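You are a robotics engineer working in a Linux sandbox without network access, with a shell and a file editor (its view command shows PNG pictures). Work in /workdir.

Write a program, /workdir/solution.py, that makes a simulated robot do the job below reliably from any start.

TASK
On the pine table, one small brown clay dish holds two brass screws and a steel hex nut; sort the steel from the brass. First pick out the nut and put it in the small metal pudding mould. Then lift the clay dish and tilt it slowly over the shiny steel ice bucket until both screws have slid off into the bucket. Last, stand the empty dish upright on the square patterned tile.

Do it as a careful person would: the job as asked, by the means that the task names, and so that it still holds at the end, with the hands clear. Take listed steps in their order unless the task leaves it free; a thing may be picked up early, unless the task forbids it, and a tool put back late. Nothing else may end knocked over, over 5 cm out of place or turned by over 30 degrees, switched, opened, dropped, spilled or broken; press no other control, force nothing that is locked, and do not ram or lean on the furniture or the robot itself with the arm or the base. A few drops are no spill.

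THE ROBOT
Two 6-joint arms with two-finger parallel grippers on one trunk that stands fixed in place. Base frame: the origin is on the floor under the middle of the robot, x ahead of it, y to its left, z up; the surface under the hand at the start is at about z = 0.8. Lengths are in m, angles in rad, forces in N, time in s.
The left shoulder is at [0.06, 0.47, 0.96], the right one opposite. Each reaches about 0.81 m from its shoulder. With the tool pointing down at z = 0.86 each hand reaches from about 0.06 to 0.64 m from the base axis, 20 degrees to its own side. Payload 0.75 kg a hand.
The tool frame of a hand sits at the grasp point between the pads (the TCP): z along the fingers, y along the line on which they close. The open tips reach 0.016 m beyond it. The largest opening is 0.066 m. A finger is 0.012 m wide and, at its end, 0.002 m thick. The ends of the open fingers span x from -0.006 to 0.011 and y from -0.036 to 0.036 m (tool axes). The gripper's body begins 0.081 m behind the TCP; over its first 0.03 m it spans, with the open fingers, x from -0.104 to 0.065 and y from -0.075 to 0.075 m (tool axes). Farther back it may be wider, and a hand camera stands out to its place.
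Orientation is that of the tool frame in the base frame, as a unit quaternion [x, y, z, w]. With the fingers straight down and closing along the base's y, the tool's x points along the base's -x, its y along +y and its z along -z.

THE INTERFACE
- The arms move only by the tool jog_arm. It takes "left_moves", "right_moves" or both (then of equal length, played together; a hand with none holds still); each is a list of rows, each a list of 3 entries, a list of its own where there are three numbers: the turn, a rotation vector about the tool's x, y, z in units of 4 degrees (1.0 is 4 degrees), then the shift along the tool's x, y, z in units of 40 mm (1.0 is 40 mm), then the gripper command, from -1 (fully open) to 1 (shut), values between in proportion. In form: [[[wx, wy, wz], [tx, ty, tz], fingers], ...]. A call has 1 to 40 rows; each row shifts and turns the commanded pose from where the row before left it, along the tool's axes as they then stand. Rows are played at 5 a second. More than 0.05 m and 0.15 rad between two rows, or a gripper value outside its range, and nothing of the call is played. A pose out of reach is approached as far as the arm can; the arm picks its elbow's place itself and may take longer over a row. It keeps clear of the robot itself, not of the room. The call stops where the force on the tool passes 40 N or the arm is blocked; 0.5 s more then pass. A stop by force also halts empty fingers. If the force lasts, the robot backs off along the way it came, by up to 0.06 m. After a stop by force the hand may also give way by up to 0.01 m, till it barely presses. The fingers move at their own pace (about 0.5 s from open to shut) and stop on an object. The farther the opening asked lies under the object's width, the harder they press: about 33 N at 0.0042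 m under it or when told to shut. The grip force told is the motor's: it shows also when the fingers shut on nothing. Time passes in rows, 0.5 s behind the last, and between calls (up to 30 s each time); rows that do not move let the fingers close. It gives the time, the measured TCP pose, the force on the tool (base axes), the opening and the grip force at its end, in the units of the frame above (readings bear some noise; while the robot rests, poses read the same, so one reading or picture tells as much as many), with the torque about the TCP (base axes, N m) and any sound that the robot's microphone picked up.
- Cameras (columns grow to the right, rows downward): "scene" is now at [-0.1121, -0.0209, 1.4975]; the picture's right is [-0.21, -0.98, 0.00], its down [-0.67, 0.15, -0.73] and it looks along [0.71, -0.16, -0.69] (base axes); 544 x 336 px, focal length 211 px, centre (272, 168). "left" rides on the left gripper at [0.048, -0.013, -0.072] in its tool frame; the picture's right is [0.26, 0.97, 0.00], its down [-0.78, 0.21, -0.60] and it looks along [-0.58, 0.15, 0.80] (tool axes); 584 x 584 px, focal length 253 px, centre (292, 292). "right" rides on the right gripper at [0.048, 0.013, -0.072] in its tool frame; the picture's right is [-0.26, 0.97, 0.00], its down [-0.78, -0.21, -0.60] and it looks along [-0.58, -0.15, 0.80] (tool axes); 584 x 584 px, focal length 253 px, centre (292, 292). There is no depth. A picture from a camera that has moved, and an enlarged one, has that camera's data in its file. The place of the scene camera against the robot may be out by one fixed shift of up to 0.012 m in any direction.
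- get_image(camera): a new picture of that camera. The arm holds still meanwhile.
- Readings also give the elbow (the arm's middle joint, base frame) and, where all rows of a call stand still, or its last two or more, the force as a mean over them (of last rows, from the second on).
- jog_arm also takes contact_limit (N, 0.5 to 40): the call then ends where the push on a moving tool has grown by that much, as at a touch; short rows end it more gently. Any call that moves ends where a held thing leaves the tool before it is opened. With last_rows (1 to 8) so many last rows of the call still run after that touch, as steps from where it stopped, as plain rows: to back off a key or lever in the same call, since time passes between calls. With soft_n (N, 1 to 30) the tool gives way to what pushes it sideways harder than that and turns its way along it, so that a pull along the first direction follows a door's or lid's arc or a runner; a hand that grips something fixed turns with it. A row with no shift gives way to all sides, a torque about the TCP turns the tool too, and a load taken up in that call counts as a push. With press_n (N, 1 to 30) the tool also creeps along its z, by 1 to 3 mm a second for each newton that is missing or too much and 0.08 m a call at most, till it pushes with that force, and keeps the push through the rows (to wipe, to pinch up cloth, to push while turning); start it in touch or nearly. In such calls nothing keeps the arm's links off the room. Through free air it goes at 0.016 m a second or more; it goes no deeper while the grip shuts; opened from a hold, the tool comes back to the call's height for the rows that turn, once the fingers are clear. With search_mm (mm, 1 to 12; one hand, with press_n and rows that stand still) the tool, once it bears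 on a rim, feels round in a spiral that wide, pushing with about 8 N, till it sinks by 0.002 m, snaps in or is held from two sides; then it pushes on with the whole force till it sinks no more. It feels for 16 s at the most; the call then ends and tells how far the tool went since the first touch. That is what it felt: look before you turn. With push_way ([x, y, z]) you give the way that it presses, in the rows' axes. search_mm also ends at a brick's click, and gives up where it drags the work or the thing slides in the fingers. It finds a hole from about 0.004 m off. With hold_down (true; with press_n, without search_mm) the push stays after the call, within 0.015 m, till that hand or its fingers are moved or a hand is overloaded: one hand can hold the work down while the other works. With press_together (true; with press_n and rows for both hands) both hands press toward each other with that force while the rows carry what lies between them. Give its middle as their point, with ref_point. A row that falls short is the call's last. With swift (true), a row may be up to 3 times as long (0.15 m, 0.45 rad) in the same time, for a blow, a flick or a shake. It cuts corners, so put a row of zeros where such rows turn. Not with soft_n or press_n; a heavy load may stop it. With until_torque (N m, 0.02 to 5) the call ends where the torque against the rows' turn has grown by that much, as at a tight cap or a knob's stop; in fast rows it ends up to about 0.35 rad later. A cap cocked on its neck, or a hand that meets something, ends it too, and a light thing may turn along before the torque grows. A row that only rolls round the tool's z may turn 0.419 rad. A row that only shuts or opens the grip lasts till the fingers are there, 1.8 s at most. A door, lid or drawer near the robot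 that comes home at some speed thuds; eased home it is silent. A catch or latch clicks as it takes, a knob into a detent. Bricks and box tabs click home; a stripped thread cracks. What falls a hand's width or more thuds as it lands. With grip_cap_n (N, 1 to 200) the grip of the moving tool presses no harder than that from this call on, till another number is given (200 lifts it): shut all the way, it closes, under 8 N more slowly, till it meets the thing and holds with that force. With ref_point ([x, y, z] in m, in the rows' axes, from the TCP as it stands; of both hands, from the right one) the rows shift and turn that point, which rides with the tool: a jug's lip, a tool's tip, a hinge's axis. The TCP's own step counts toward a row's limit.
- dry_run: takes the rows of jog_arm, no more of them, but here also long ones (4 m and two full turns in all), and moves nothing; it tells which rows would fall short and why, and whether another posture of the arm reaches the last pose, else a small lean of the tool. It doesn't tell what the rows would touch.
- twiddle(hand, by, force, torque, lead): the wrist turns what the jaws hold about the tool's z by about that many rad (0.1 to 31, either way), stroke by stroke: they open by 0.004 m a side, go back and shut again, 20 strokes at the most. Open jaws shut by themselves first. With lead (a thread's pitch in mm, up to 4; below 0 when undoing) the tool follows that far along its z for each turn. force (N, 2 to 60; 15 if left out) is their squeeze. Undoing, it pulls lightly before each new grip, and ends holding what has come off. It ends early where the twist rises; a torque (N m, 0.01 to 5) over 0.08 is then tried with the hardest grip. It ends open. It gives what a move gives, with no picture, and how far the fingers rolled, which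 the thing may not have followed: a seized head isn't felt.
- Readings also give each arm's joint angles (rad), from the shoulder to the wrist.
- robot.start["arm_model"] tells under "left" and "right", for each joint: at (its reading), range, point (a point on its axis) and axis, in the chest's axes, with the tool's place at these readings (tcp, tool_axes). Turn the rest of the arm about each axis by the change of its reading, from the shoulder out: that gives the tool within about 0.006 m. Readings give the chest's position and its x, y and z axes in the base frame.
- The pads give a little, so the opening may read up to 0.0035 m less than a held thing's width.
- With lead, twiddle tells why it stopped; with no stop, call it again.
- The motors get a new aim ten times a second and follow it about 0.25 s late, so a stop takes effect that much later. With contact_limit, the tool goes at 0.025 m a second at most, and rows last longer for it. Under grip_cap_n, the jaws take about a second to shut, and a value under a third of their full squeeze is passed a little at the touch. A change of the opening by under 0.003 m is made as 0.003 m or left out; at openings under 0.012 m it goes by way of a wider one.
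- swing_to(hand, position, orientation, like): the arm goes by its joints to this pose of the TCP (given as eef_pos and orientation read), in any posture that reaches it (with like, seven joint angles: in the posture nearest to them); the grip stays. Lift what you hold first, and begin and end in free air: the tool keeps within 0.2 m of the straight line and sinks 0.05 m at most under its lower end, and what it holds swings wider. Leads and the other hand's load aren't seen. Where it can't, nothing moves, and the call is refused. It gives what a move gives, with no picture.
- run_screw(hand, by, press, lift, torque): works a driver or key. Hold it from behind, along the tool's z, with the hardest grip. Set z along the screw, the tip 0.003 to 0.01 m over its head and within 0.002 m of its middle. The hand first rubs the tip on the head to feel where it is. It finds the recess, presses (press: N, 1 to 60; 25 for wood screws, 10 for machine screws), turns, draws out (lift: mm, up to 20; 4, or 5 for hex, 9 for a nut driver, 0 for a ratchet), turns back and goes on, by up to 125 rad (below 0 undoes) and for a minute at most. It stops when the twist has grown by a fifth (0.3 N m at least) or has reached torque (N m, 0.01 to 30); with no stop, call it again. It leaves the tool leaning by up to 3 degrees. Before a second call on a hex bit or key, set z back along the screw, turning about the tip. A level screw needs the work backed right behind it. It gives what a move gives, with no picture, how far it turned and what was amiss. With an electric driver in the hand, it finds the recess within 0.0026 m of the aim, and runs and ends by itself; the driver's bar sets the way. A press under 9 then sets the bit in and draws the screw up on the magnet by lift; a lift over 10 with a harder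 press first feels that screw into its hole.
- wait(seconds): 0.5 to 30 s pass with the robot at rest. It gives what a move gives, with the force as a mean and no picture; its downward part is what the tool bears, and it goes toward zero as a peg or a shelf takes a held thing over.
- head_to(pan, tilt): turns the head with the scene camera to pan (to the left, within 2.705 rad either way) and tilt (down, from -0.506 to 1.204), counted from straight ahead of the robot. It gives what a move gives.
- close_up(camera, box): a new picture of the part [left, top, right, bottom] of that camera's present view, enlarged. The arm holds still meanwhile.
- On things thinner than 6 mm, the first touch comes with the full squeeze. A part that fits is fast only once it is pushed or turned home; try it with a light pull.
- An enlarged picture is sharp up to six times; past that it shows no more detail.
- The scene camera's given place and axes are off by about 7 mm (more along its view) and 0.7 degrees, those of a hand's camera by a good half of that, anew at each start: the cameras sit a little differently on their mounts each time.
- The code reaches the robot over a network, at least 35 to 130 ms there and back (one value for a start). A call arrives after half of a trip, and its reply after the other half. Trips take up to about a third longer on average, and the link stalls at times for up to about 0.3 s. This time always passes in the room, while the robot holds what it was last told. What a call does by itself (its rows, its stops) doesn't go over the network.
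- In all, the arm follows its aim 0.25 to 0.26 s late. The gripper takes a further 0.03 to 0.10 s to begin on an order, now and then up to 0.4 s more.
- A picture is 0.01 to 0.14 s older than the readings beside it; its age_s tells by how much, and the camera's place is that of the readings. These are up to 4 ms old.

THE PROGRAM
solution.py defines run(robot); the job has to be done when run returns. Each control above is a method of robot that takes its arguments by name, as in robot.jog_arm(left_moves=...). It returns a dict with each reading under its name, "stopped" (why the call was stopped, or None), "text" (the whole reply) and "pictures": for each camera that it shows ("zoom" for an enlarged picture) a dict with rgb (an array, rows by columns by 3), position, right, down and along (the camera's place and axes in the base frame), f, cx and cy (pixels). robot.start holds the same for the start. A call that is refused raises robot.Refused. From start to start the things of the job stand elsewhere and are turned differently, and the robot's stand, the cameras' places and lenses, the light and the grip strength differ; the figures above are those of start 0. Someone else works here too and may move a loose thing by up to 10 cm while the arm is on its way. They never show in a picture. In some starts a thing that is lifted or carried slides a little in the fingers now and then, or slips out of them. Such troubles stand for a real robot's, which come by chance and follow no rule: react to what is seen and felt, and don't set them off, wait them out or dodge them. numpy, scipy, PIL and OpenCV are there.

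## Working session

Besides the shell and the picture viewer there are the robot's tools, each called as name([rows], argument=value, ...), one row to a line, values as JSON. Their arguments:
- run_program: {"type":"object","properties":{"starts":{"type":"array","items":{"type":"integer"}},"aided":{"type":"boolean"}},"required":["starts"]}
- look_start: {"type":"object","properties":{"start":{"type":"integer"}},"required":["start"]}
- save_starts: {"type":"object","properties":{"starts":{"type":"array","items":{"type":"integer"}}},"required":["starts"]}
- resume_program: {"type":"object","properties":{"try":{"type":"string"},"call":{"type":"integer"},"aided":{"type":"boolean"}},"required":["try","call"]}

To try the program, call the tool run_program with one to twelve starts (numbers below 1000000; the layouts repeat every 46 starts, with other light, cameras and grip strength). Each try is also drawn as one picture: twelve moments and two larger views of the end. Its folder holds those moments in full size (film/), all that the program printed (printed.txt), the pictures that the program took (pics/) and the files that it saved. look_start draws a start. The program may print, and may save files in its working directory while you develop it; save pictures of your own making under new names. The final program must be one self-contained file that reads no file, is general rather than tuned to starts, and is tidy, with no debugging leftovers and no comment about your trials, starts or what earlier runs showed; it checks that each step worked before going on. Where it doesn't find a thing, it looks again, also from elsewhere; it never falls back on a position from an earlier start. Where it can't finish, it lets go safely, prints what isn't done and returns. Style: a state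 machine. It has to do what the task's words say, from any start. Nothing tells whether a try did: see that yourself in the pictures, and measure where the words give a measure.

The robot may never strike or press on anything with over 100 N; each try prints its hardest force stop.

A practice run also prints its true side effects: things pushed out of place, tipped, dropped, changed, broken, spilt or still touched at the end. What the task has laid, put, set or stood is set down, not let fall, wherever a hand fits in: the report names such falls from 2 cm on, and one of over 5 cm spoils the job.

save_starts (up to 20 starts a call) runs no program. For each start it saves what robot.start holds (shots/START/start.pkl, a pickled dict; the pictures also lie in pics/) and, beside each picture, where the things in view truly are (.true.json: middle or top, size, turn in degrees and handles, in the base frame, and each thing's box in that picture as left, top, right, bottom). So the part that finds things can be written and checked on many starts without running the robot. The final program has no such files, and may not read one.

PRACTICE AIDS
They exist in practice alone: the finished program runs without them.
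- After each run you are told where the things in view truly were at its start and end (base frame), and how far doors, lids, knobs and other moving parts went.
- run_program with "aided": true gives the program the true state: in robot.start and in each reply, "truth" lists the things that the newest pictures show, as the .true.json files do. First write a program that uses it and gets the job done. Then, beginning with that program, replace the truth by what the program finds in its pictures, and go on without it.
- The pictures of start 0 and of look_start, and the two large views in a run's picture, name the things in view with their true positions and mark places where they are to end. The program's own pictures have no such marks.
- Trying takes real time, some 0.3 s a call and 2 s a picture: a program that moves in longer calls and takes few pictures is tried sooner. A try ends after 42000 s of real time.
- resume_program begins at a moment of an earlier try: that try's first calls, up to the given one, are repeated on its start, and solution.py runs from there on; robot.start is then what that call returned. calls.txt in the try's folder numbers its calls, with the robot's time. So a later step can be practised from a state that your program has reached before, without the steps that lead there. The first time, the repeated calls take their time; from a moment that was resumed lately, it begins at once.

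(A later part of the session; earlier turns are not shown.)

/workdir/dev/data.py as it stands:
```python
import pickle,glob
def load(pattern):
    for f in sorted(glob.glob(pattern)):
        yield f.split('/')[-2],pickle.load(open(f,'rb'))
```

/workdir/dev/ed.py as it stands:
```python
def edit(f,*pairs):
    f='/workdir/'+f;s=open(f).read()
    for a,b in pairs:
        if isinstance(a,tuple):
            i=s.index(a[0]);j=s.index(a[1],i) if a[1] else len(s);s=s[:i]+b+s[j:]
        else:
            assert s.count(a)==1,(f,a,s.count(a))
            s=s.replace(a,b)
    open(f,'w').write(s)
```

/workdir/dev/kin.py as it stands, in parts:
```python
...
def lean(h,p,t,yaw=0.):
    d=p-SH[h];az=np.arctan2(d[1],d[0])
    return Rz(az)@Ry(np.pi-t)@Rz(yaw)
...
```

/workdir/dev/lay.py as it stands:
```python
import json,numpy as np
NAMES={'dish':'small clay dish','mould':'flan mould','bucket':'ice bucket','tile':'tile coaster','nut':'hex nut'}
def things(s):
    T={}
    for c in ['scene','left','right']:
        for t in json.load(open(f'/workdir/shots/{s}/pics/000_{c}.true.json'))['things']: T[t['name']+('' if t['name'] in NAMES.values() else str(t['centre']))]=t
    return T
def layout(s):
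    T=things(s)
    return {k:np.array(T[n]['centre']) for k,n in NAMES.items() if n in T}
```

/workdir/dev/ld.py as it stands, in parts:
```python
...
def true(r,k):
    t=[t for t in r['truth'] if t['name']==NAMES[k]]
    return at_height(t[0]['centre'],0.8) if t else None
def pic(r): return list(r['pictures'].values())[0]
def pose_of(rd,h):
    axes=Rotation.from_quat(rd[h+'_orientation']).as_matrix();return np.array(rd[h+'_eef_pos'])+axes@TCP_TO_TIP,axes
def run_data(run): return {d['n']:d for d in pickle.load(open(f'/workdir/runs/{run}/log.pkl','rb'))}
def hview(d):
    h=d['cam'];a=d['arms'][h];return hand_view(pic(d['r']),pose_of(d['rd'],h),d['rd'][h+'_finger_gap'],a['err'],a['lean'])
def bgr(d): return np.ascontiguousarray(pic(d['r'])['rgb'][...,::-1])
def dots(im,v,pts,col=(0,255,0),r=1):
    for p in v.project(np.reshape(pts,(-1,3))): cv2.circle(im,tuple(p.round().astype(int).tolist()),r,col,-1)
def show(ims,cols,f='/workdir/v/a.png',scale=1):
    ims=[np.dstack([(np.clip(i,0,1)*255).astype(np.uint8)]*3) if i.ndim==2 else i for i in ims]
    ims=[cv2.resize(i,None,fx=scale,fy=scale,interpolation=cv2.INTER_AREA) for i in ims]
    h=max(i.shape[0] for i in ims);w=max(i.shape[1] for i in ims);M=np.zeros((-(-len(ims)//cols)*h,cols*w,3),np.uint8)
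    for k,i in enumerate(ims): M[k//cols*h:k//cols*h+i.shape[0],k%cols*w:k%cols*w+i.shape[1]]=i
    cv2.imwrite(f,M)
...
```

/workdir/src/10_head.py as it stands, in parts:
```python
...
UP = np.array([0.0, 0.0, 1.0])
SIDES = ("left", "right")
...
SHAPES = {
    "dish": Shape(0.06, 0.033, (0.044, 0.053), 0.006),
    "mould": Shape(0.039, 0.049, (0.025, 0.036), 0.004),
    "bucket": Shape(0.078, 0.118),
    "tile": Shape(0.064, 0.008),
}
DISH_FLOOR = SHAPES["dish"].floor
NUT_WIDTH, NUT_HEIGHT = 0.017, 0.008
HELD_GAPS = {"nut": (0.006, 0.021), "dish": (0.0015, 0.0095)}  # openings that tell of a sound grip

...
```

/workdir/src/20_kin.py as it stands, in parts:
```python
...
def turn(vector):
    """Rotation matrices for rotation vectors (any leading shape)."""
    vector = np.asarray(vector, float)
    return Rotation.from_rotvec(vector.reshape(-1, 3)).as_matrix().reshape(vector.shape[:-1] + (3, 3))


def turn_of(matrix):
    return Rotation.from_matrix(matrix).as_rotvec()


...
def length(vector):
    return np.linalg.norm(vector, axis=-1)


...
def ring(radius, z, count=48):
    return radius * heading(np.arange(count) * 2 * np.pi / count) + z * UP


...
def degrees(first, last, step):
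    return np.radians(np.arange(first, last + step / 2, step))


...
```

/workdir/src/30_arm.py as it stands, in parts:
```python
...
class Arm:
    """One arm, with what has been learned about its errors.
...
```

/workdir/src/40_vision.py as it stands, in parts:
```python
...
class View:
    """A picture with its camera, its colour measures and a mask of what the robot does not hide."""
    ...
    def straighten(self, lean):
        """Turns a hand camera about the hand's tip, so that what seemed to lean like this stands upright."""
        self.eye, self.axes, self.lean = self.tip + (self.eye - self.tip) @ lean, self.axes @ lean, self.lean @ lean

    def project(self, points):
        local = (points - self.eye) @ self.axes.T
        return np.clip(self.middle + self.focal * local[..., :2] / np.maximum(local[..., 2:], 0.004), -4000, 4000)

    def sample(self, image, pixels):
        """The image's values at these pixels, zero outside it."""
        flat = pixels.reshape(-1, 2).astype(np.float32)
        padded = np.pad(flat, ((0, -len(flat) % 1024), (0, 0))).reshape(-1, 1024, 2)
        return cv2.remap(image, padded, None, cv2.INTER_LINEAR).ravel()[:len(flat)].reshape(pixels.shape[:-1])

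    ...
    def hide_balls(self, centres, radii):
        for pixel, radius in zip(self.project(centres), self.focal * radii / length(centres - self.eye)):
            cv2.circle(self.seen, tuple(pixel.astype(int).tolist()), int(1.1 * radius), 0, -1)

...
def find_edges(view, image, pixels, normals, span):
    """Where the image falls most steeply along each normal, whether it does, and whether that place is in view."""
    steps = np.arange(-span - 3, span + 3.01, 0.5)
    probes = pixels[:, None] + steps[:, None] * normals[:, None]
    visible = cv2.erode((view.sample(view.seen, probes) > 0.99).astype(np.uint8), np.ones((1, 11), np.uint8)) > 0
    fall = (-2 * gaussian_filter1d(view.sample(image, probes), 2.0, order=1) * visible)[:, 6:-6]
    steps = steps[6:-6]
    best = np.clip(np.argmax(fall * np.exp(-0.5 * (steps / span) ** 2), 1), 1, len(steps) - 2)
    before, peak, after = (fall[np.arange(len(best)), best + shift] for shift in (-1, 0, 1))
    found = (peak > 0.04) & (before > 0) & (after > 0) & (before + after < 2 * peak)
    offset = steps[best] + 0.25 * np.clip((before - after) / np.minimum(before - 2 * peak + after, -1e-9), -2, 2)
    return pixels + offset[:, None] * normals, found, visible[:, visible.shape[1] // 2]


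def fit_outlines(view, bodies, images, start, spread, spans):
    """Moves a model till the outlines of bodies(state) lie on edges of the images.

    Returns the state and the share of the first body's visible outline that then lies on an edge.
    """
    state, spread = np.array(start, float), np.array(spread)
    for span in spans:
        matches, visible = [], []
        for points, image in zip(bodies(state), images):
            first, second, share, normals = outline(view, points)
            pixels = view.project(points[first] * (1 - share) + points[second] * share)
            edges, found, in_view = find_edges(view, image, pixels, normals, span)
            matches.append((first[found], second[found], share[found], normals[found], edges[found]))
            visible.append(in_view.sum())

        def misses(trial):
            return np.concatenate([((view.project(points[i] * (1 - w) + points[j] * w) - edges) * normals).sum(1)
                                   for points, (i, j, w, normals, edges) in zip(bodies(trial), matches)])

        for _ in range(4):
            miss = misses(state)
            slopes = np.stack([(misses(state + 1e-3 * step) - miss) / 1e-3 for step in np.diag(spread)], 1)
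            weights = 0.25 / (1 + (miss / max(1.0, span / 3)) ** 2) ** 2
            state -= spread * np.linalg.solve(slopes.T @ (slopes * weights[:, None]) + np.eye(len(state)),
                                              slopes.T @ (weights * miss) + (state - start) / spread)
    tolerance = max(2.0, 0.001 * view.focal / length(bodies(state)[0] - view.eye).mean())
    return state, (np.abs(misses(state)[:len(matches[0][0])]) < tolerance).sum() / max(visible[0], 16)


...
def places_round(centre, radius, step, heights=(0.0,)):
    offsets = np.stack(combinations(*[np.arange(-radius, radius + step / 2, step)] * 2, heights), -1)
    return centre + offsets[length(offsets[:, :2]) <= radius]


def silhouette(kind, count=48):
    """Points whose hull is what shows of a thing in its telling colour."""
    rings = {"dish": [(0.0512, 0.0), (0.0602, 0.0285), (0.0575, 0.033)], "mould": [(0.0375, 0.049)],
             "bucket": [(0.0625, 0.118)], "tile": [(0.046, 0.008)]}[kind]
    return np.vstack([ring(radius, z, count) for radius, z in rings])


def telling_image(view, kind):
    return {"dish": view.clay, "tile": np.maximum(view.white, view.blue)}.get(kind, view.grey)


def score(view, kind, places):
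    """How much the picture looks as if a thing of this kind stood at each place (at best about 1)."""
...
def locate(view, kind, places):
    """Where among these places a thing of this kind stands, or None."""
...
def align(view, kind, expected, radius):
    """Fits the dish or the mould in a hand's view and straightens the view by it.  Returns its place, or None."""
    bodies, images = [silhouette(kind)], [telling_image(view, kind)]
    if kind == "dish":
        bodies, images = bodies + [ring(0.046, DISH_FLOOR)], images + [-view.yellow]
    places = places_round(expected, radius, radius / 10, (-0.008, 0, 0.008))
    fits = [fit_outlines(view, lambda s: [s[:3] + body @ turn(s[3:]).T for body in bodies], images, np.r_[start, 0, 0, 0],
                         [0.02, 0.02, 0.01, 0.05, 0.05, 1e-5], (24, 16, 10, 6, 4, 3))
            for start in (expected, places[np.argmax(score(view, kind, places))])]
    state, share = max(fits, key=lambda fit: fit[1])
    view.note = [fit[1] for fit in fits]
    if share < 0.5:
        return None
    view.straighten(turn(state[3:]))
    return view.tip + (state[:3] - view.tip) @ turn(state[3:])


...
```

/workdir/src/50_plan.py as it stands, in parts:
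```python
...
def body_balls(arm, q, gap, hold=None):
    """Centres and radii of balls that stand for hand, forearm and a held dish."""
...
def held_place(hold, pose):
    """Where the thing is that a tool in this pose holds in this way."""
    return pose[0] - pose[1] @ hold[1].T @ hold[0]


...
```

run_program(starts=[0,7,13,27,23,30,38,15], aided=true)

```text
start 0: the program ran to its end; ended at 120 s after 96 calls; force stops 0; side effects: none; picture: runs/016_start0/film.png
truly, at the start (base frame, m): hex nut middle [0.531, -0.122, 0.81], turned 93.0 degrees; flan mould middle [0.381, -0.036, 0.824], turned 66.0 degrees; small clay dish middle [0.52, -0.122, 0.817], turned 90.0 degrees; ice bucket middle [0.56, 0.048, 0.859], turned 90.0 degrees; brass screw middle [0.512, -0.099, 0.81], turned 89.0 degrees; brass screw middle [0.519, -0.142, 0.81], turned 96.0 degrees; tile coaster middle [0.537, -0.261, 0.804], turned 41.0 degrees
truly, at the end (base frame, m): flan mould middle [0.383, -0.038, 0.824], turned 65.0 degrees; small clay dish middle [0.535, -0.259, 0.825], turned 11.0 degrees; ice bucket middle [0.56, 0.048, 0.859], turned 90.0 degrees; tile coaster middle [0.537, -0.261, 0.804], turned 41.0 degrees

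start 7: the program ran to its end; ended at 204 s after 157 calls; force stops 0; side effects: none; picture: runs/016_start7/film.png
truly, at the start (base frame, m): hex nut middle [0.531, -0.036, 0.81], turned 93.0 degrees; flan mould middle [0.342, 0.244, 0.824], turned -40.0 degrees; small clay dish middle [0.52, -0.037, 0.817], turned 90.0 degrees; ice bucket middle [0.56, 0.133, 0.859], turned 90.0 degrees; brass screw middle [0.512, -0.014, 0.81], turned 89.0 degrees; brass screw middle [0.519, -0.057, 0.81], turned 96.0 degrees; tile coaster middle [0.486, -0.309, 0.804], turned 108.0 degrees
truly, at the end (base frame, m): flan mould middle [0.341, 0.246, 0.824], turned -39.0 degrees; small clay dish middle [0.483, -0.305, 0.825], turned -61.0 degrees; ice bucket middle [0.56, 0.133, 0.859], turned 90.0 degrees; tile coaster middle [0.486, -0.309, 0.804], turned 108.0 degrees
['the left camera does not find the dish']

start 13: the program ran to its end; ended at 212 s after 168 calls; force stops 0; side effects: none; picture: runs/016_start13/film.png
truly, at the start (base frame, m): hex nut middle [0.581, -0.017, 0.81], turned 93.0 degrees; flan mould middle [0.449, 0.003, 0.824], turned -93.0 degrees; small clay dish middle [0.57, -0.017, 0.817], turned 90.0 degrees; ice bucket middle [0.61, 0.153, 0.859], turned 90.0 degrees; brass screw middle [0.562, 0.006, 0.81], turned 89.0 degrees; brass screw middle [0.569, -0.037, 0.81], turned 96.0 degrees; tile coaster middle [0.459, -0.197, 0.804], turned 172.0 degrees
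truly, at the end (base frame, m): hex nut middle [0.451, 0.006, 0.808], turned 112.0 degrees; flan mould middle [0.448, 0.002, 0.824], turned -93.0 degrees; small clay dish middle [0.457, -0.195, 0.825], turned -30.0 degrees; ice bucket middle [0.61, 0.153, 0.859], turned 90.0 degrees; tile coaster middle [0.459, -0.197, 0.804], turned 172.0 degrees

start 27: the program ran to its end; ended at 302 s after 260 calls; force stops 0; side effects: none; picture: runs/016_start27/film.png
truly, at the start (base frame, m): hex nut middle [0.581, -0.126, 0.81], turned 93.0 degrees; flan mould middle [0.488, 0.119, 0.824], turned -56.0 degrees; small clay dish middle [0.57, -0.126, 0.817], turned 90.0 degrees; ice bucket middle [0.61, 0.044, 0.859], turned 90.0 degrees; brass screw middle [0.569, -0.146, 0.81], turned 96.0 degrees; tile coaster middle [0.435, -0.285, 0.804], turned 69.0 degrees
truly, at the end (base frame, m): flan mould middle [0.486, 0.118, 0.824], turned -60.0 degrees; small clay dish middle [0.432, -0.285, 0.825], turned -56.0 degrees; ice bucket middle [0.61, 0.044, 0.859], turned 90.0 degrees; tile coaster middle [0.435, -0.285, 0.804], turned 69.0 degrees
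['the bucket is not where it was', 'the left camera does not find the dish', 'the right camera does not find the dish']

start 23: the program ran to its end; ended at 326 s after 279 calls; force stops 0; side effects: none; picture: runs/016_start23/film.png
truly, at the start (base frame, m): hex nut middle [0.531, -0.157, 0.81], turned 93.0 degrees; flan mould middle [0.37, 0.023, 0.824], turned -71.0 degrees; small clay dish middle [0.52, -0.157, 0.817], turned 90.0 degrees; ice bucket middle [0.565, 0.041, 0.859], turned 87.0 degrees; brass screw middle [0.512, -0.134, 0.81], turned 89.0 degrees; brass screw middle [0.519, -0.177, 0.81], turned 96.0 degrees; tile coaster middle [0.52, -0.415, 0.804], turned 45.0 degrees
truly, at the end (base frame, m): flan mould middle [0.371, 0.021, 0.824], turned -69.0 degrees; small clay dish middle [0.521, -0.415, 0.825], turned -10.0 degrees; ice bucket middle [0.565, 0.041, 0.859], turned 87.0 degrees; tile coaster middle [0.52, -0.415, 0.804], turned 45.0 degrees
["the fingers did not close on the dish's wall alone", "the fingers did not close on the dish's wall alone", "the fingers did not close on the dish's wall alone", "the fingers did not close on the dish's wall alone"]

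start 30: the program ran to its end; ended at 158 s after 134 calls; force stops 0; side effects: none; picture: runs/016_start30/film.png
truly, at the start (base frame, m): hex nut middle [0.581, -0.06, 0.81], turned 93.0 degrees; flan mould middle [0.39, 0.063, 0.824], turned 178.0 degrees; small clay dish middle [0.57, -0.06, 0.817], turned 90.0 degrees; ice bucket middle [0.61, 0.11, 0.859], turned 90.0 degrees; brass screw middle [0.569, -0.08, 0.81], turned 96.0 degrees; tile coaster middle [0.55, -0.215, 0.804], turned 56.0 degrees
truly, at the end (base frame, m): flan mould middle [0.39, 0.063, 0.824], turned 178.0 degrees; small clay dish middle [0.55, -0.217, 0.825], turned 72.0 degrees; ice bucket middle [0.61, 0.11, 0.859], turned 90.0 degrees; tile coaster middle [0.55, -0.215, 0.804], turned 56.0 degrees

start 38: the program ran to its end; ended at 124 s after 98 calls; force stops 0; side effects: none; picture: runs/016_start38/film.png
truly, at the start (base frame, m): flan mould middle [0.349, 0.195, 0.824], turned 91.0 degrees; small clay dish middle [0.52, 0.099, 0.817], turned 90.0 degrees; ice bucket middle [0.56, 0.269, 0.859], turned 90.0 degrees; brass screw middle [0.512, 0.122, 0.81], turned 89.0 degrees; tile coaster middle [0.503, -0.056, 0.804], turned 105.0 degrees
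truly, at the end (base frame, m): flan mould middle [0.348, 0.196, 0.824], turned 87.0 degrees; small clay dish middle [0.504, -0.055, 0.825], turned 60.0 degrees; ice bucket middle [0.56, 0.269, 0.859], turned 90.0 degrees; tile coaster middle [0.503, -0.056, 0.804], turned 105.0 degrees

start 15: the program ran to its end; ended at 197 s after 173 calls; force stops 0; side effects: none; picture: runs/016_start15/film.png
truly, at the start (base frame, m): hex nut middle [0.531, -0.078, 0.81], turned 93.0 degrees; flan mould middle [0.371, 0.12, 0.824], turned -116.0 degrees; small clay dish middle [0.52, -0.078, 0.817], turned 90.0 degrees; ice bucket middle [0.56, 0.092, 0.859], turned 90.0 degrees; brass screw middle [0.519, -0.098, 0.81], turned 96.0 degrees; tile coaster middle [0.487, -0.26, 0.804], turned -105.0 degrees
truly, at the end (base frame, m): flan mould middle [0.372, 0.122, 0.824], turned -114.0 degrees; small clay dish middle [0.485, -0.258, 0.825], turned 51.0 degrees; ice bucket middle [0.56, 0.092, 0.859], turned 90.0 degrees; tile coaster middle [0.487, -0.26, 0.804], turned -105.0 degrees
```

```bash
cd /workdir && for s in 7 27 23; do echo == $s; grep -v "^  true\|^  seen" runs/016_start$s/log.txt | grep -B5 "SETBACK" | sed -E 's/ [MBNST]\([^)]*\)//g' | cut -c1-130 | head -24; done; grep -h "load#" runs/016*/log.txt | sed -E 's/ [MBNST]\([^)]*\)//g' | cut -c1-120; grep -h "gap#.* 0.000 ->" runs/016*/log.txt | awk '{printf $4" "}'
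```

```text
== 7
    resemblance dish 0.98 10161
  look#17 bucket None
    resemblance bucket 0.78 4384
  sight#19 dish off [-12.1   6.6  -4.7] lean [0.  3.3] [0.24 1.  ]
    find_nut (array([10.2,  1.4]), 69) [0.96 1.  ]
  !! SETBACK in sight : the left camera does not find the dish
== 27
    resemblance mould 0.95 2816
    resemblance mould 0.78 2747
  look#129 bucket None
    resemblance bucket 0.13 1361
    resemblance bucket 0.09 1361
  !! SETBACK in pick_dish : the bucket is not where it was
--
  look#142 bucket None
    resemblance bucket -0.05 1367
    resemblance bucket 0.60 1206
  sight#144 dish off [  0.2 -12.4   5. ] lean [-0.8  3.2] [1. 1.]
  sight#146 dish off [ -0.2 -16.3   2.1] lean [2.5 3.4] [0.65 0.34]
  !! SETBACK in sight : the left camera does not find the dish
--
  gap#204 0.026 -> 0.0263 0.0 tip [ 0.299 -0.471  1.148]
  look#208 bucket None
    resemblance bucket 0.71 12166
    resemblance bucket 0.73 4837
  sight#210 dish off [ -5.8 -17.8   5.2] lean [-0.2  1.9] [0.99 0.99]
  !! SETBACK in sight : the right camera does not find the dish
== 23
  sight#62 dish off [13.2  1.1  6.8] lean [-1.4 -2.7] [0.69 0.69]
  sight#65 dish off [14.4  0.6  3.8] lean [-2.  -2.9] [0.86 0.86]
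  glide#66 miss [-0.7  0.3 -2.1] F [-0.5, 0.1, 4.3]
  gap#67 0.000 -> 0.0107 28.0 tip [ 0.529 -0.087  0.814]
  gap#68 0.026 -> 0.0256 0.0 tip [ 0.529 -0.088  0.814]
  !! SETBACK in pick_dish : the fingers did not close on the dish's wall alone
--
  sight#125 dish off [  9.6 -16.3   2.4] lean [ 1.  -3.2] [0.86 0.23]
  sight#128 dish off [ 10.1 -15.8   1. ] lean [ 0.8 -3.7] [0.86 0.86]
  glide#129 miss [ 2.3  0.8 -0.8] F [3.1, -6.6, 5.1]
  gap#130 0.000 -> 0.0100 28.2 tip [ 0.335 -0.165  0.81 ]
  gap#131 0.026 -> 0.0259 0.2 tip [ 0.335 -0.165  0.81 ]
  !! SETBACK in pick_dish : the fingers did not close on the dish's wall alone
--
  sight#150 dish off [  8.9 -17.1   0.9] lean [ 1.  -3.9] [0.83 0.84]
  sight#153 dish off [ 10.1 -15.6   1. ] lean [ 0.9 -3.8] [0.85 0.86]
  glide#154 miss [1.2 0.2 0.2] F [-11.9, 22.7, 4.5]
  gap#155 0.000 -> 0.0095 28.2 tip [ 0.334 -0.165  0.813]
  gap#156 0.026 -> 0.0255 0.1 tip [ 0.335 -0.165  0.813]
  !! SETBACK in pick_dish : the fingers did not close on the dish's wall alone
--
  sight#179 dish off [  9.8 -15.8   2. ] lean [ 1.1 -3.3] [0.85 0.53]
  sight#181 dish off [ 10.3 -15.8   0.4] lean [ 0.8 -4. ] [0.9 0.9]
  glide#182 miss [ 0.5  1.2 -1.5] F [3.2, -8.0, 5.0]
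  load#80 off [ 7.1 -1.7  2.1] was [ 7.1 -1.7  2.1] D(0.533,-0.262,0.867 t3)
  load#68 off [ -2.6 -10.7  -2.7] was [ -2.6 -10.7  -2.7] D(0.425,0.118,0.859 t2)
  load#112 off [-2.9 -1.9  1.2] was [-2.9 -1.9  1.2] D(0.430,0.113,0.868 t4)
  load#152 off [-5.3 -8.1 -1.8] was [-5.3 -8.1 -1.8] D(0.455,-0.196,0.865 t2)
  load#120 off [ -0.5 -14.2  -3.9] was [ -0.5 -14.2  -3.9] D(0.402,-0.033,0.852 t1)
  load#157 off [ 1.5 -5.7  1.5] was [-3.1 -4.3  1.5] D(0.480,-0.254,0.865 t1)
  load#101 off [14.3 -7.   3.7] was [14.3 -7.   3.7] D(0.382,-0.156,0.856 t2)
  load#228 off [ 10.  -15.5   1.3] was [ 10.  -15.5   1.3] D(0.380,-0.132,0.860 t1)
  load#264 off [ 18.7 -17.6   3. ] was [14.  -4.6  3. ] D(0.516,-0.399,0.860 t2)
  load#109 off [ -5.  -20.2   3.1] was [ -5.  -20.2   3.1] D(0.452,-0.079,0.856 t1)
  load#188 off [  1.3 -14.    2.7] was [  1.3 -14.    2.7] D(0.454,-0.077,0.856 t1)
  load#243 off [ -7.  -15.1   3.1] was [ -5.7 -19.3   3.1] D(0.432,-0.288,0.864 t2)
  load#81 off [0.5 5.2 0.1] was [0.5 5.2 0.1] D(0.450,-0.071,0.853 t1)
  load#117 off [-3.7 14.9  3.6] was [-3.7 14.9  3.6] D(0.547,-0.217,0.862 t2)
  load#82 off [ 0.2 11.7  6.7] was [ 0.2 11.7  6.7] D(0.490,-0.041,0.857 t1)
  load#103 off [-19.5  -2.4  -6.6] was [-19.5  -2.4  -6.6] D(0.392,0.024,0.860 t1)
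  load#141 off [-37.7  -4.3   4.7] was [-18.7 -26.5   4.7] D(0.498,-0.325,0.868 t5)
0.0165 0.0075 0.0164 0.0042 0.0042 0.0067 0.0164 0.0164 0.0076 0.0070 0.0165 0.0107 0.0042 0.0100 0.0095 0.0097 0.0092 0.0042 0.0166 0.0166 0.0043 0.0068 0.0043 0.0166 0.0080 0.0041 0.0164 0.0040 0.0164 0.0090 0.0043 
```

```bash
cd /workdir && cat > t27.py <<'E'
exec(open('dev/ld.py').read())
ims=[]
for run,after in [('016_start7',19),('016_start27',146),('016_start27',210)]:
    D=run_data(run);n=min(k for k in D if k>after);d=D[n];v=hview(d);a=d['arms'][d['cam']]
    e=d['things']['dish']+a['offset'];im=bgr(d);dots(im,v,e+silhouette('dish'));print(n,align(v,'dish',e,0.03),v.note)
    ims+= [im,v.clay*(0.3+0.7*v.seen)]
show(ims[0::2]+ims[1::2],3,scale=0.7)
E
python t27.py
```

```text
23 None [np.float64(0.4825174825174825), np.float64(0.39855072463768115)]
148 None [np.float64(0.3387096774193548), np.float64(0.32231404958677684)]
212 None [np.float64(0.0673076923076923), np.float64(0.1485148514851485)]
```

View /workdir/v/a.png

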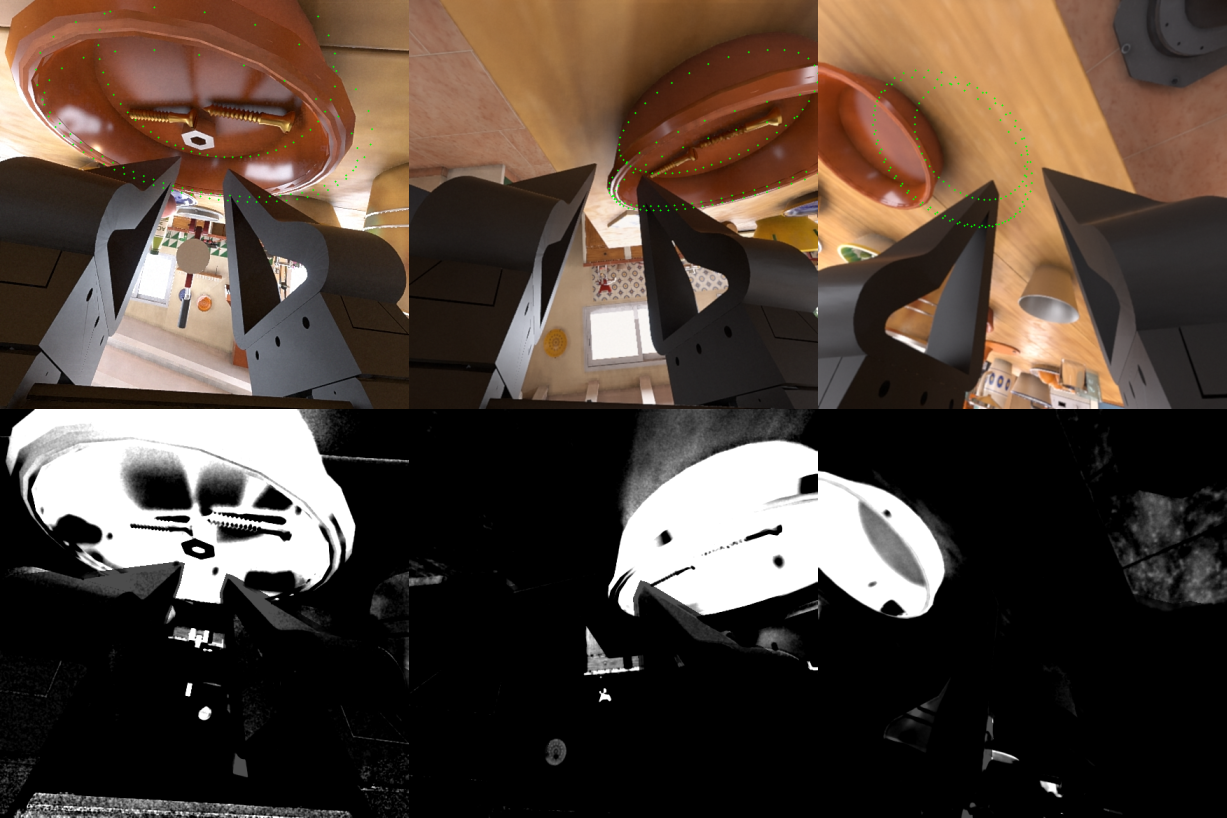

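```bash
cd /workdir && cat > t27.py <<'E'
exec(open('dev/ld.py').read())
ims=[]
for run,after in [('016_start7',19),('016_start27',146),('016_start27',144)]:
    D=run_data(run);n=min(k for k in D if k>after);d=D[n];v=hview(d);a=d['arms'][d['cam']]
    e=d['things']['dish']+a['offset'];im=bgr(d)
    bodies=[silhouette('dish'),ring(0.046,DISH_FLOOR)];images=[v.clay,-v.yellow]
    f=lambda s:[s[:3]+b@turn(s[3:]).T for b in bodies]
    st,sh=fit_outlines(v,f,images,np.r_[e,0,0,0],[0.02,0.02,0.01,0.05,0.05,1e-5],(24,16,10,6,4,3))
    print(n,sh,(st[:3]-e)*1e3,np.degrees(st[3:]),(true(d['r'],'dish')-e)*1e3)
    for b,c in zip(f(st),[(0,255,0),(255,255,0)]): cv2.polylines(im,[cv2.convexHull(v.project(b).round().astype(np.int32))],True,c)
    ims+=[im[:330]]
show(ims,2,scale=1.1)
E
python t27.py
```

```text
23 0.4825174825174825 [ 1.144 -4.833 -3.353] [-4.224  2.044  0.   ] [-11.473 -21.628   4.716]
148 0.3387096774193548 [-2.198 -0.378  3.033] [ 1.626  3.095 -0.   ] [-3.281 -1.434 -2.074]
146 0.652542372881356 [-0.593 -0.647 -3.189] [ 3.307  0.201 -0.   ] [-3.677 -5.334 -4.954]
```

View /workdir/v/a.png

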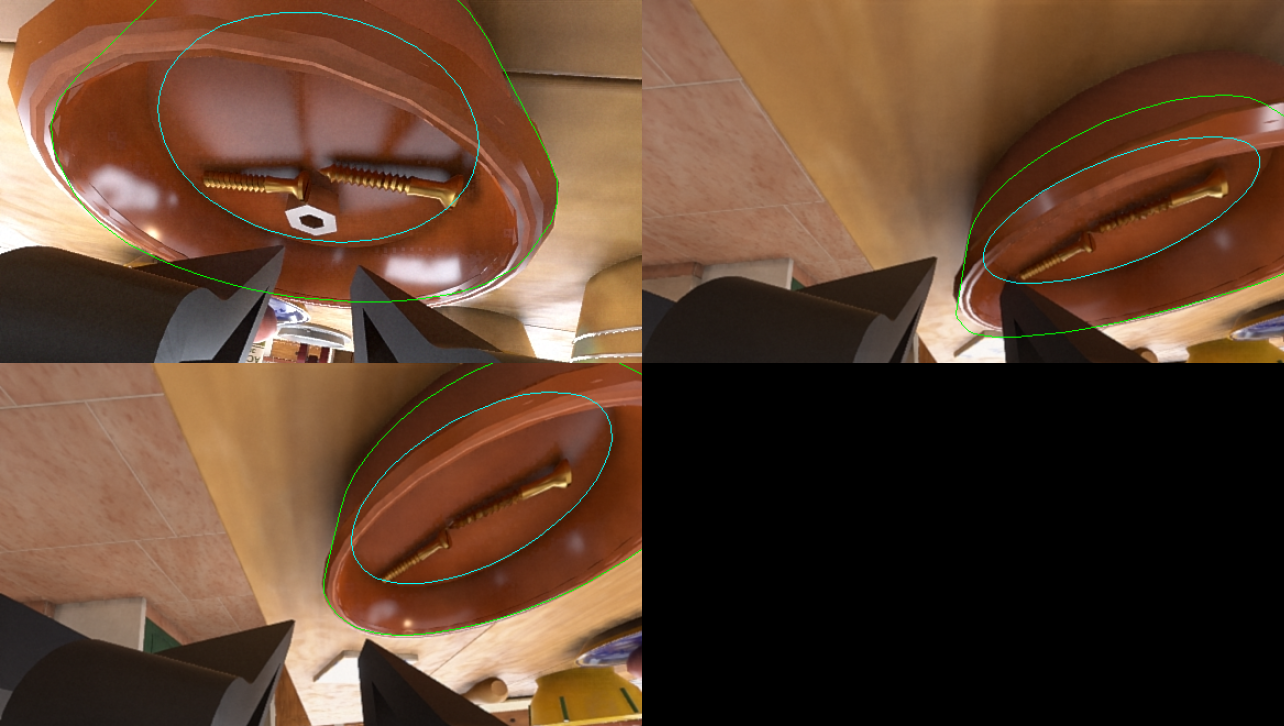

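```bash
cd /workdir && cp src/40_vision.py /tmp/40_old.py && cat > e.py <<'E'
exec(open('dev/ed.py').read())
edit('src/40_vision.py',
('''    visible = cv2.erode((view.sample(view.seen, probes) > 0.99).astype(np.uint8), np.ones((1, 11), np.uint8)) > 0
    fall = (-2 * gaussian_filter1d(view.sample(image, probes), 2.0, order=1) * visible)[:, 6:-6]
''','''    values = view.sample(image, probes)
    visible = (view.sample(view.seen, probes) > 0.99) & np.isfinite(values)
    visible = cv2.erode(visible.astype(np.uint8), np.ones((1, 11), np.uint8)) > 0
    fall = (-2 * gaussian_filter1d(np.nan_to_num(values), 2.0, order=1) * visible)[:, 6:-6]
'''),
(('    bodies, images = [silhouette(kind)], [telling','    view.straighten(turn(state[3:]))'),'''    def fit(start, shapes, images, spans):
        return fit_outlines(view, lambda s: [s[:3] + shape @ turn(s[3:]).T for shape in shapes], images, start,
                            [0.02, 0.02, 0.01, 0.05, 0.05, 1e-5], spans)

    shape, image = silhouette(kind), telling_image(view, kind)
    places = places_round(expected, radius, radius / 10, (-0.008, 0, 0.008))
    likeliest = places[np.argmax(score(view, kind, places))]
    fits = [fit(np.r_[start, 0, 0, 0], [shape], [image], (*wide, 24, 16, 10, 6, 4, 3))
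            for start, wide in ((expected, ()), (expected, (60, 40)), (likeliest, ()))]
    state, share = max(fits, key=lambda each: each[1])
    if kind == "dish":
        mouth = view.project(state[:3] + ring(0.051, SHAPES[kind].height) @ turn(state[3:]).T).astype(np.int32)
        inside = cv2.fillConvexPoly(np.full_like(image, np.nan), cv2.convexHull(mouth), 1) * -view.yellow
        state, share = fit(state, [shape, ring(0.046, DISH_FLOOR)], [image, inside], (10, 6, 4, 3))
    view.note = [each[1] for each in fits] + [share]
    if share < 0.5:
        return None
'''))
E
python e.py; cat > t28.py <<'E'
exec(open('dev/ld.py').read())
import glob,re
new=align;G=dict(globals());exec(open('/tmp/40_old.py').read(),G);old=G['align']
rows=[]
for run in sorted(glob.glob('runs/01[456]_*')):
    run=run[5:];D=run_data(run)
    for n,d in D.items():
        if d['cam']=='scene' or d['state'] not in('pick_nut','pick_dish'): continue
        a=d['arms'][d['cam']]
        if a['offset'] is None: continue
        e=d['things']['dish']+a['offset'];h=pose_of(d['rd'],d['cam'])[0][2]-e[2]
        if h>0.1: continue
        v=hview(d);p=new(v,'dish',e,0.02);w=hview(d);q=old(w,'dish',e,0.02)
        dd=np.nan*UP if p is None or q is None else (p-q)*1e3;dl=np.degrees(length(turn_of(v.lean@w.lean.T)))
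        rows.append([v.note[-1],max(w.note),length(dd),dl])
        if not length(dd)<2 or v.note[-1]<0.7: print(run,n,d['state'],'h %.3f'%h,np.round(v.note,2),np.round(w.note,2),dd.round(1),round(dl,1))
rows=np.array(rows);print(len(rows),np.nanmean(rows,0))
E
python t28.py
```

```text
014_start1 22 pick_nut h 0.028 [0.6  0.6  0.59 0.61] [0.6  0.64] [ 1.3 -1.7 -0.2] 0.9
014_start1 25 pick_nut h 0.013 [0.62 0.63 0.51 0.62] [0.6  0.49] [ 0.1 -0.1 -0.2] 0.3
014_start1 27 pick_nut h 0.012 [0.61 0.64 0.4  0.63] [0.61 0.48] [ 0.7 -0.3 -2.5] 2.6
014_start1 107 pick_dish h 0.051 [0.06 0.45 1.   1.  ] [0.08 0.37] [nan nan nan] 1.0
014_start1 205 pick_dish h 0.014 [0.87 0.87 0.87 0.9 ] [0.82 0.82] [ 0.9 -0.4 -2.7] 1.4
014_start1 207 pick_dish h 0.014 [0.35 0.86 0.86 0.86] [0.38 0.58] [-2.   1.8  1. ] 5.8
014_start13 27 pick_nut h 0.010 [0.63 0.62 0.62 0.6 ] [0.74 0.71] [-0.2  0.6  0.5] 1.7
014_start13 29 pick_nut h 0.010 [0.66 0.66 0.62 0.65] [0.71 0.72] [-0.4 -0.2  1.6] 1.8
014_start23 105 pick_dish h 0.052 [0.95 0.95 0.95 0.94] [0.59 0.59] [ 4.3 -9.1 -5.8] 4.2
014_start23 153 pick_dish h 0.054 [0.06 1.   0.43 0.99] [0.06 0.08] [nan nan nan] 0.4
014_start8 29 pick_nut h 0.009 [0.61 0.63 0.67 0.68] [0.63 0.68] [-0.  0. -0.] 0.1
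014_start8 50 pick_nut h 0.026 [0.81 0.81 0.55 0.6 ] [0.6  0.47] [ 0. -0. -0.] 0.0
014_start8 54 pick_nut h 0.006 [0.66 0.37 0.27 0.64] [0.7  0.26] [ 0.8 -1.  -0.2] 0.6
014_start8 56 pick_nut h 0.006 [0.44 0.37 0.17 0.46] [0.61 0.17] [nan nan nan] 1.9
014_start8 93 pick_dish h 0.014 [0.24 0.72 0.52 0.7 ] [0.25 0.2 ] [nan nan nan] 0.6
015_start1 23 pick_nut h 0.026 [0.65 0.64 0.64 0.63] [0.63 0.64] [-0.  0.  0.] 0.0
015_start13 167 pick_dish h 0.023 [0.83 0.68 0.83 0.81] [0.89 0.89] [-0.3  1.  -2.8] 2.8
015_start13 380 pick_dish h 0.025 [0.82 0.82 0.82 0.86] [0.92 0.69] [-0.4  0.9 -2.1] 2.4
015_start7 26 pick_nut h 0.028 [0.56 0.58 0.56 0.57] [0.54 0.63] [ 1.8  2.2 -0.3] 2.9
016_start15 95 pick_dish h 0.050 [0.78 0.76 0.5  0.69] [0.66 0.43] [0.2 0.7 1.2] 0.6
016_start23 62 pick_dish h 0.053 [0.81 0.81 0.81 0.7 ] [0.69 0.71] [ 0. -0. -0.] 0.0
016_start23 175 pick_dish h 0.052 [0.91 0.91 0.9  0.92] [0.91 0.9 ] [-0.  -0.8 -2. ] 0.9
016_start23 206 pick_dish h 0.053 [0.88 0.88 0.87 0.89] [0.85 0.51] [ 0.  -1.4 -3.3] 1.4
016_start27 148 pick_dish h 0.024 [0.89 0.89 0.89 0.89] [0.34 0.33] [nan nan nan] 2.8
016_start27 212 pick_dish h 0.055 [0.09 0.1  0.46 0.98] [0.07 0.14] [nan nan nan] 0.4
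016_start30 60 pick_dish h 0.055 [0.65 0.66 0.71 0.57] [0.57 0.57] [ 0.  -0.1 -0.4] 0.3
016_start7 23 pick_nut h 0.027 [0.51 0.51 0.61 0.61] [0.48 0.61] [-0. -0. -0.] 0.0
016_start7 42 pick_nut h 0.025 [0.46 0.46 0.55 0.56] [0.4  0.58] [ 1.  -0.2 -2.2] 0.8
016_start7 46 pick_nut h 0.029 [0.57 0.57 0.42 0.57] [0.57 0.46] [ 0.2 -0.3 -1.2] 1.0
016_start7 85 pick_dish h 0.025 [0.75 0.76 0.75 0.67] [0.68 0.68] [-0.  0.  0.] 0.1
211 [0.897 0.881 0.387 0.311]
```

```bash
cd /workdir && cat > t27.py <<'E'
exec(open('dev/ld.py').read())
ims=[]
for run,n in [('016_start7',23),('016_start7',46),('016_start30',60),('015_start1',23)]:
    D=run_data(run);d=D[n];v=hview(d);a=d['arms'][d['cam']]
    e=d['things']['dish']+a['offset'];im=bgr(d)
    p=align(v,'dish',e,0.02);print(((p-e)*1e3).round(1),np.degrees(turn_of(v.lean)).round(1),np.degrees(turn_of(a['lean'])).round(1),a['err'])
    for b,c in zip([silhouette('dish'),ring(0.046,DISH_FLOOR)],[(0,255,0),(255,255,0)]): cv2.polylines(im,[cv2.convexHull(v.project(p+b).round().astype(np.int32))],True,c)
    ims+=[im[:360]]
show(ims,2,scale=1.1)
E
python t27.py
```

```text
[-1.3 -6.9 -3.6] [-1.2  2.3  0. ] [0.  3.3 0. ] [-0.    -0.     0.004]
[-0.1 -0.8 -1.7] [-1.3  2.5  0. ] [-0.1  3.1  0. ] [-0.    -0.     0.004]
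[ 0.1 -0.8 -1.2] [-0.3 -0.7 -0. ] [ 0.5 -0.5  0. ] [-0.001  0.003  0.   ]
[ 3.   2.  -2.2] [-1.6  1.8  0. ] [-0.3  1.5 -0. ] [-0.002  0.003 -0.002]
```

View /workdir/v/a.png

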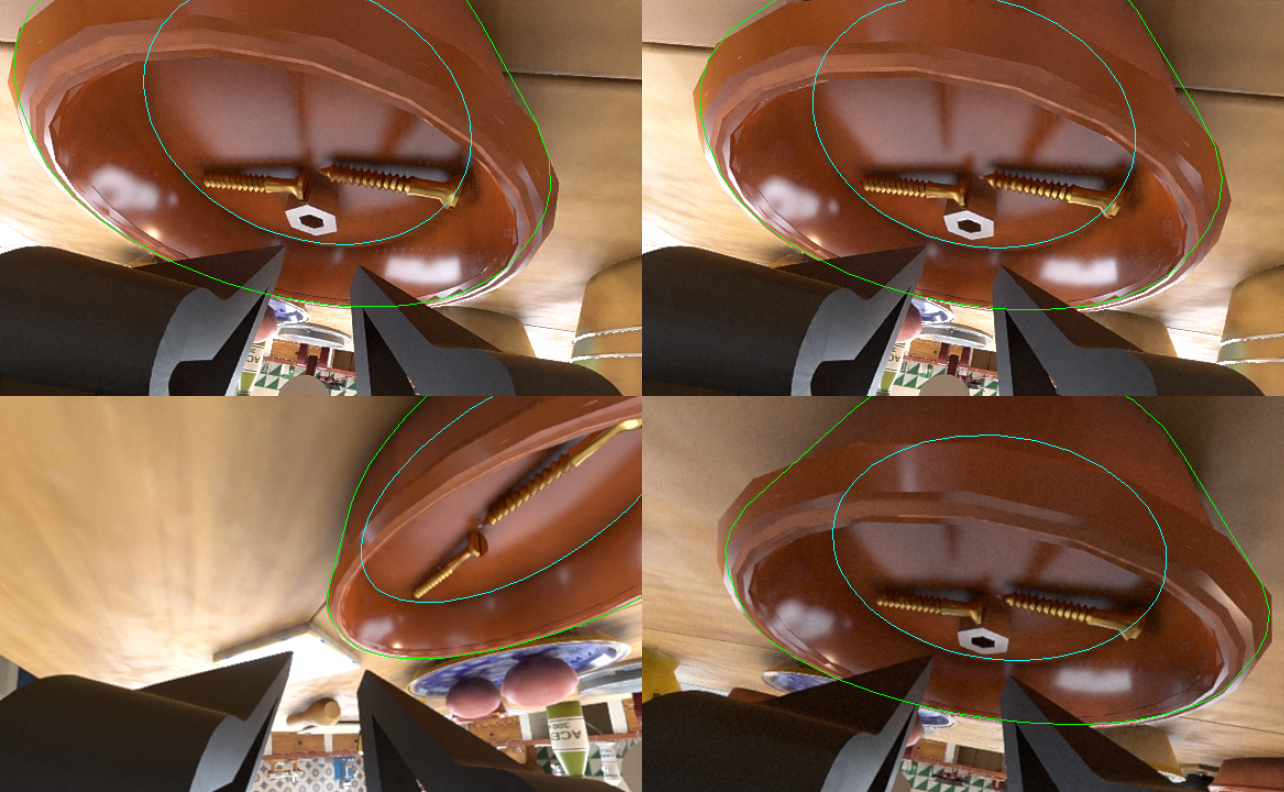

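```bash
cd /workdir && cat > e.py <<'E'
exec(open('dev/ed.py').read())
edit('src/40_vision.py',('max(2.0, 0.001 * view.focal','max(2.0, 0.0015 * view.focal'))
edit('src/10_head.py',('"dish": (0.0015, 0.0095)','"dish": (0.0015, 0.013)'))
E
python e.py; cat >> dev/ld.py <<'E'
class _L: pass
def arms_of(d):
    l=_L();l.reading=d['rd'];o=[]
    for h in SIDES:
        a=Arm(l,h);x=d['arms'][h];a.lean,a.offset,a.load,a.hold,a.camera_error=x['lean'],x['offset'],x['load'],x['hold'],x['err'];o.append(a)
    return o
def sview(d,show_load=False,pad=0.015):
    v=View(pic(d['r']));A=arms_of(d);off=[a.offset for a in A if a.offset is not None]
    for a in A:
        c,r=body_balls(a,a.q,a.gap,None if show_load else a.dish_hold);v.hide_balls(c-(a.offset if a.offset is not None else off[0] if off else 0),r+(0.03 if a.offset is None else pad))
    return v
E
cat > t29.py <<'E'
exec(open('dev/ld.py').read())
import glob,re
ims=[]
for f in sorted(glob.glob('runs/016*/log.txt')):
    run=f.split('/')[1];D=run_data(run)
    for n in re.findall(r'load#(\d+)',open(f).read()):
        d=D[int(n)];a=[a for a in arms_of(d) if a.load][0];v=sview(d,True);e=held_place(a.hold,a.pose)-a.offset
        v.note=None;pl=places_round(e,0.035,0.004);p=locate(v,'dish',pl);print(run,n,'%.2f'%score(v,'dish',pl).max(),v.note)
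        im=(bgr(d)*(0.5+0.5*v.seen[...,None])).astype(np.uint8);dots(im,v,e+silhouette('dish'));ims.append(im)
show(ims[:16],4,scale=0.6)
E
python t29.py
```

```text
016_start0 80 0.00 None
016_start13 68 0.36 None
016_start13 112 0.24 None
016_start13 152 0.52 None
016_start15 120 0.00 None
016_start15 157 0.84 (np.float32(0.8418049), np.float64(0.9861111111111112))
016_start23 101 0.55 None
016_start23 228 0.00 None
016_start23 264 0.97 (np.float32(0.9688447), np.float64(0.9655172413793104))
016_start27 109 0.00 None
016_start27 188 0.75 (np.float32(0.7477367), np.float64(0.10416666666666667))
016_start27 243 0.99 (np.float32(0.9858351), np.float64(1.0))
016_start30 81 0.00 None
016_start30 117 0.37 None
016_start38 82 0.00 None
016_start7 103 0.41 None
016_start7 141 0.90 (np.float32(0.89951104), np.float64(0.734375))
```

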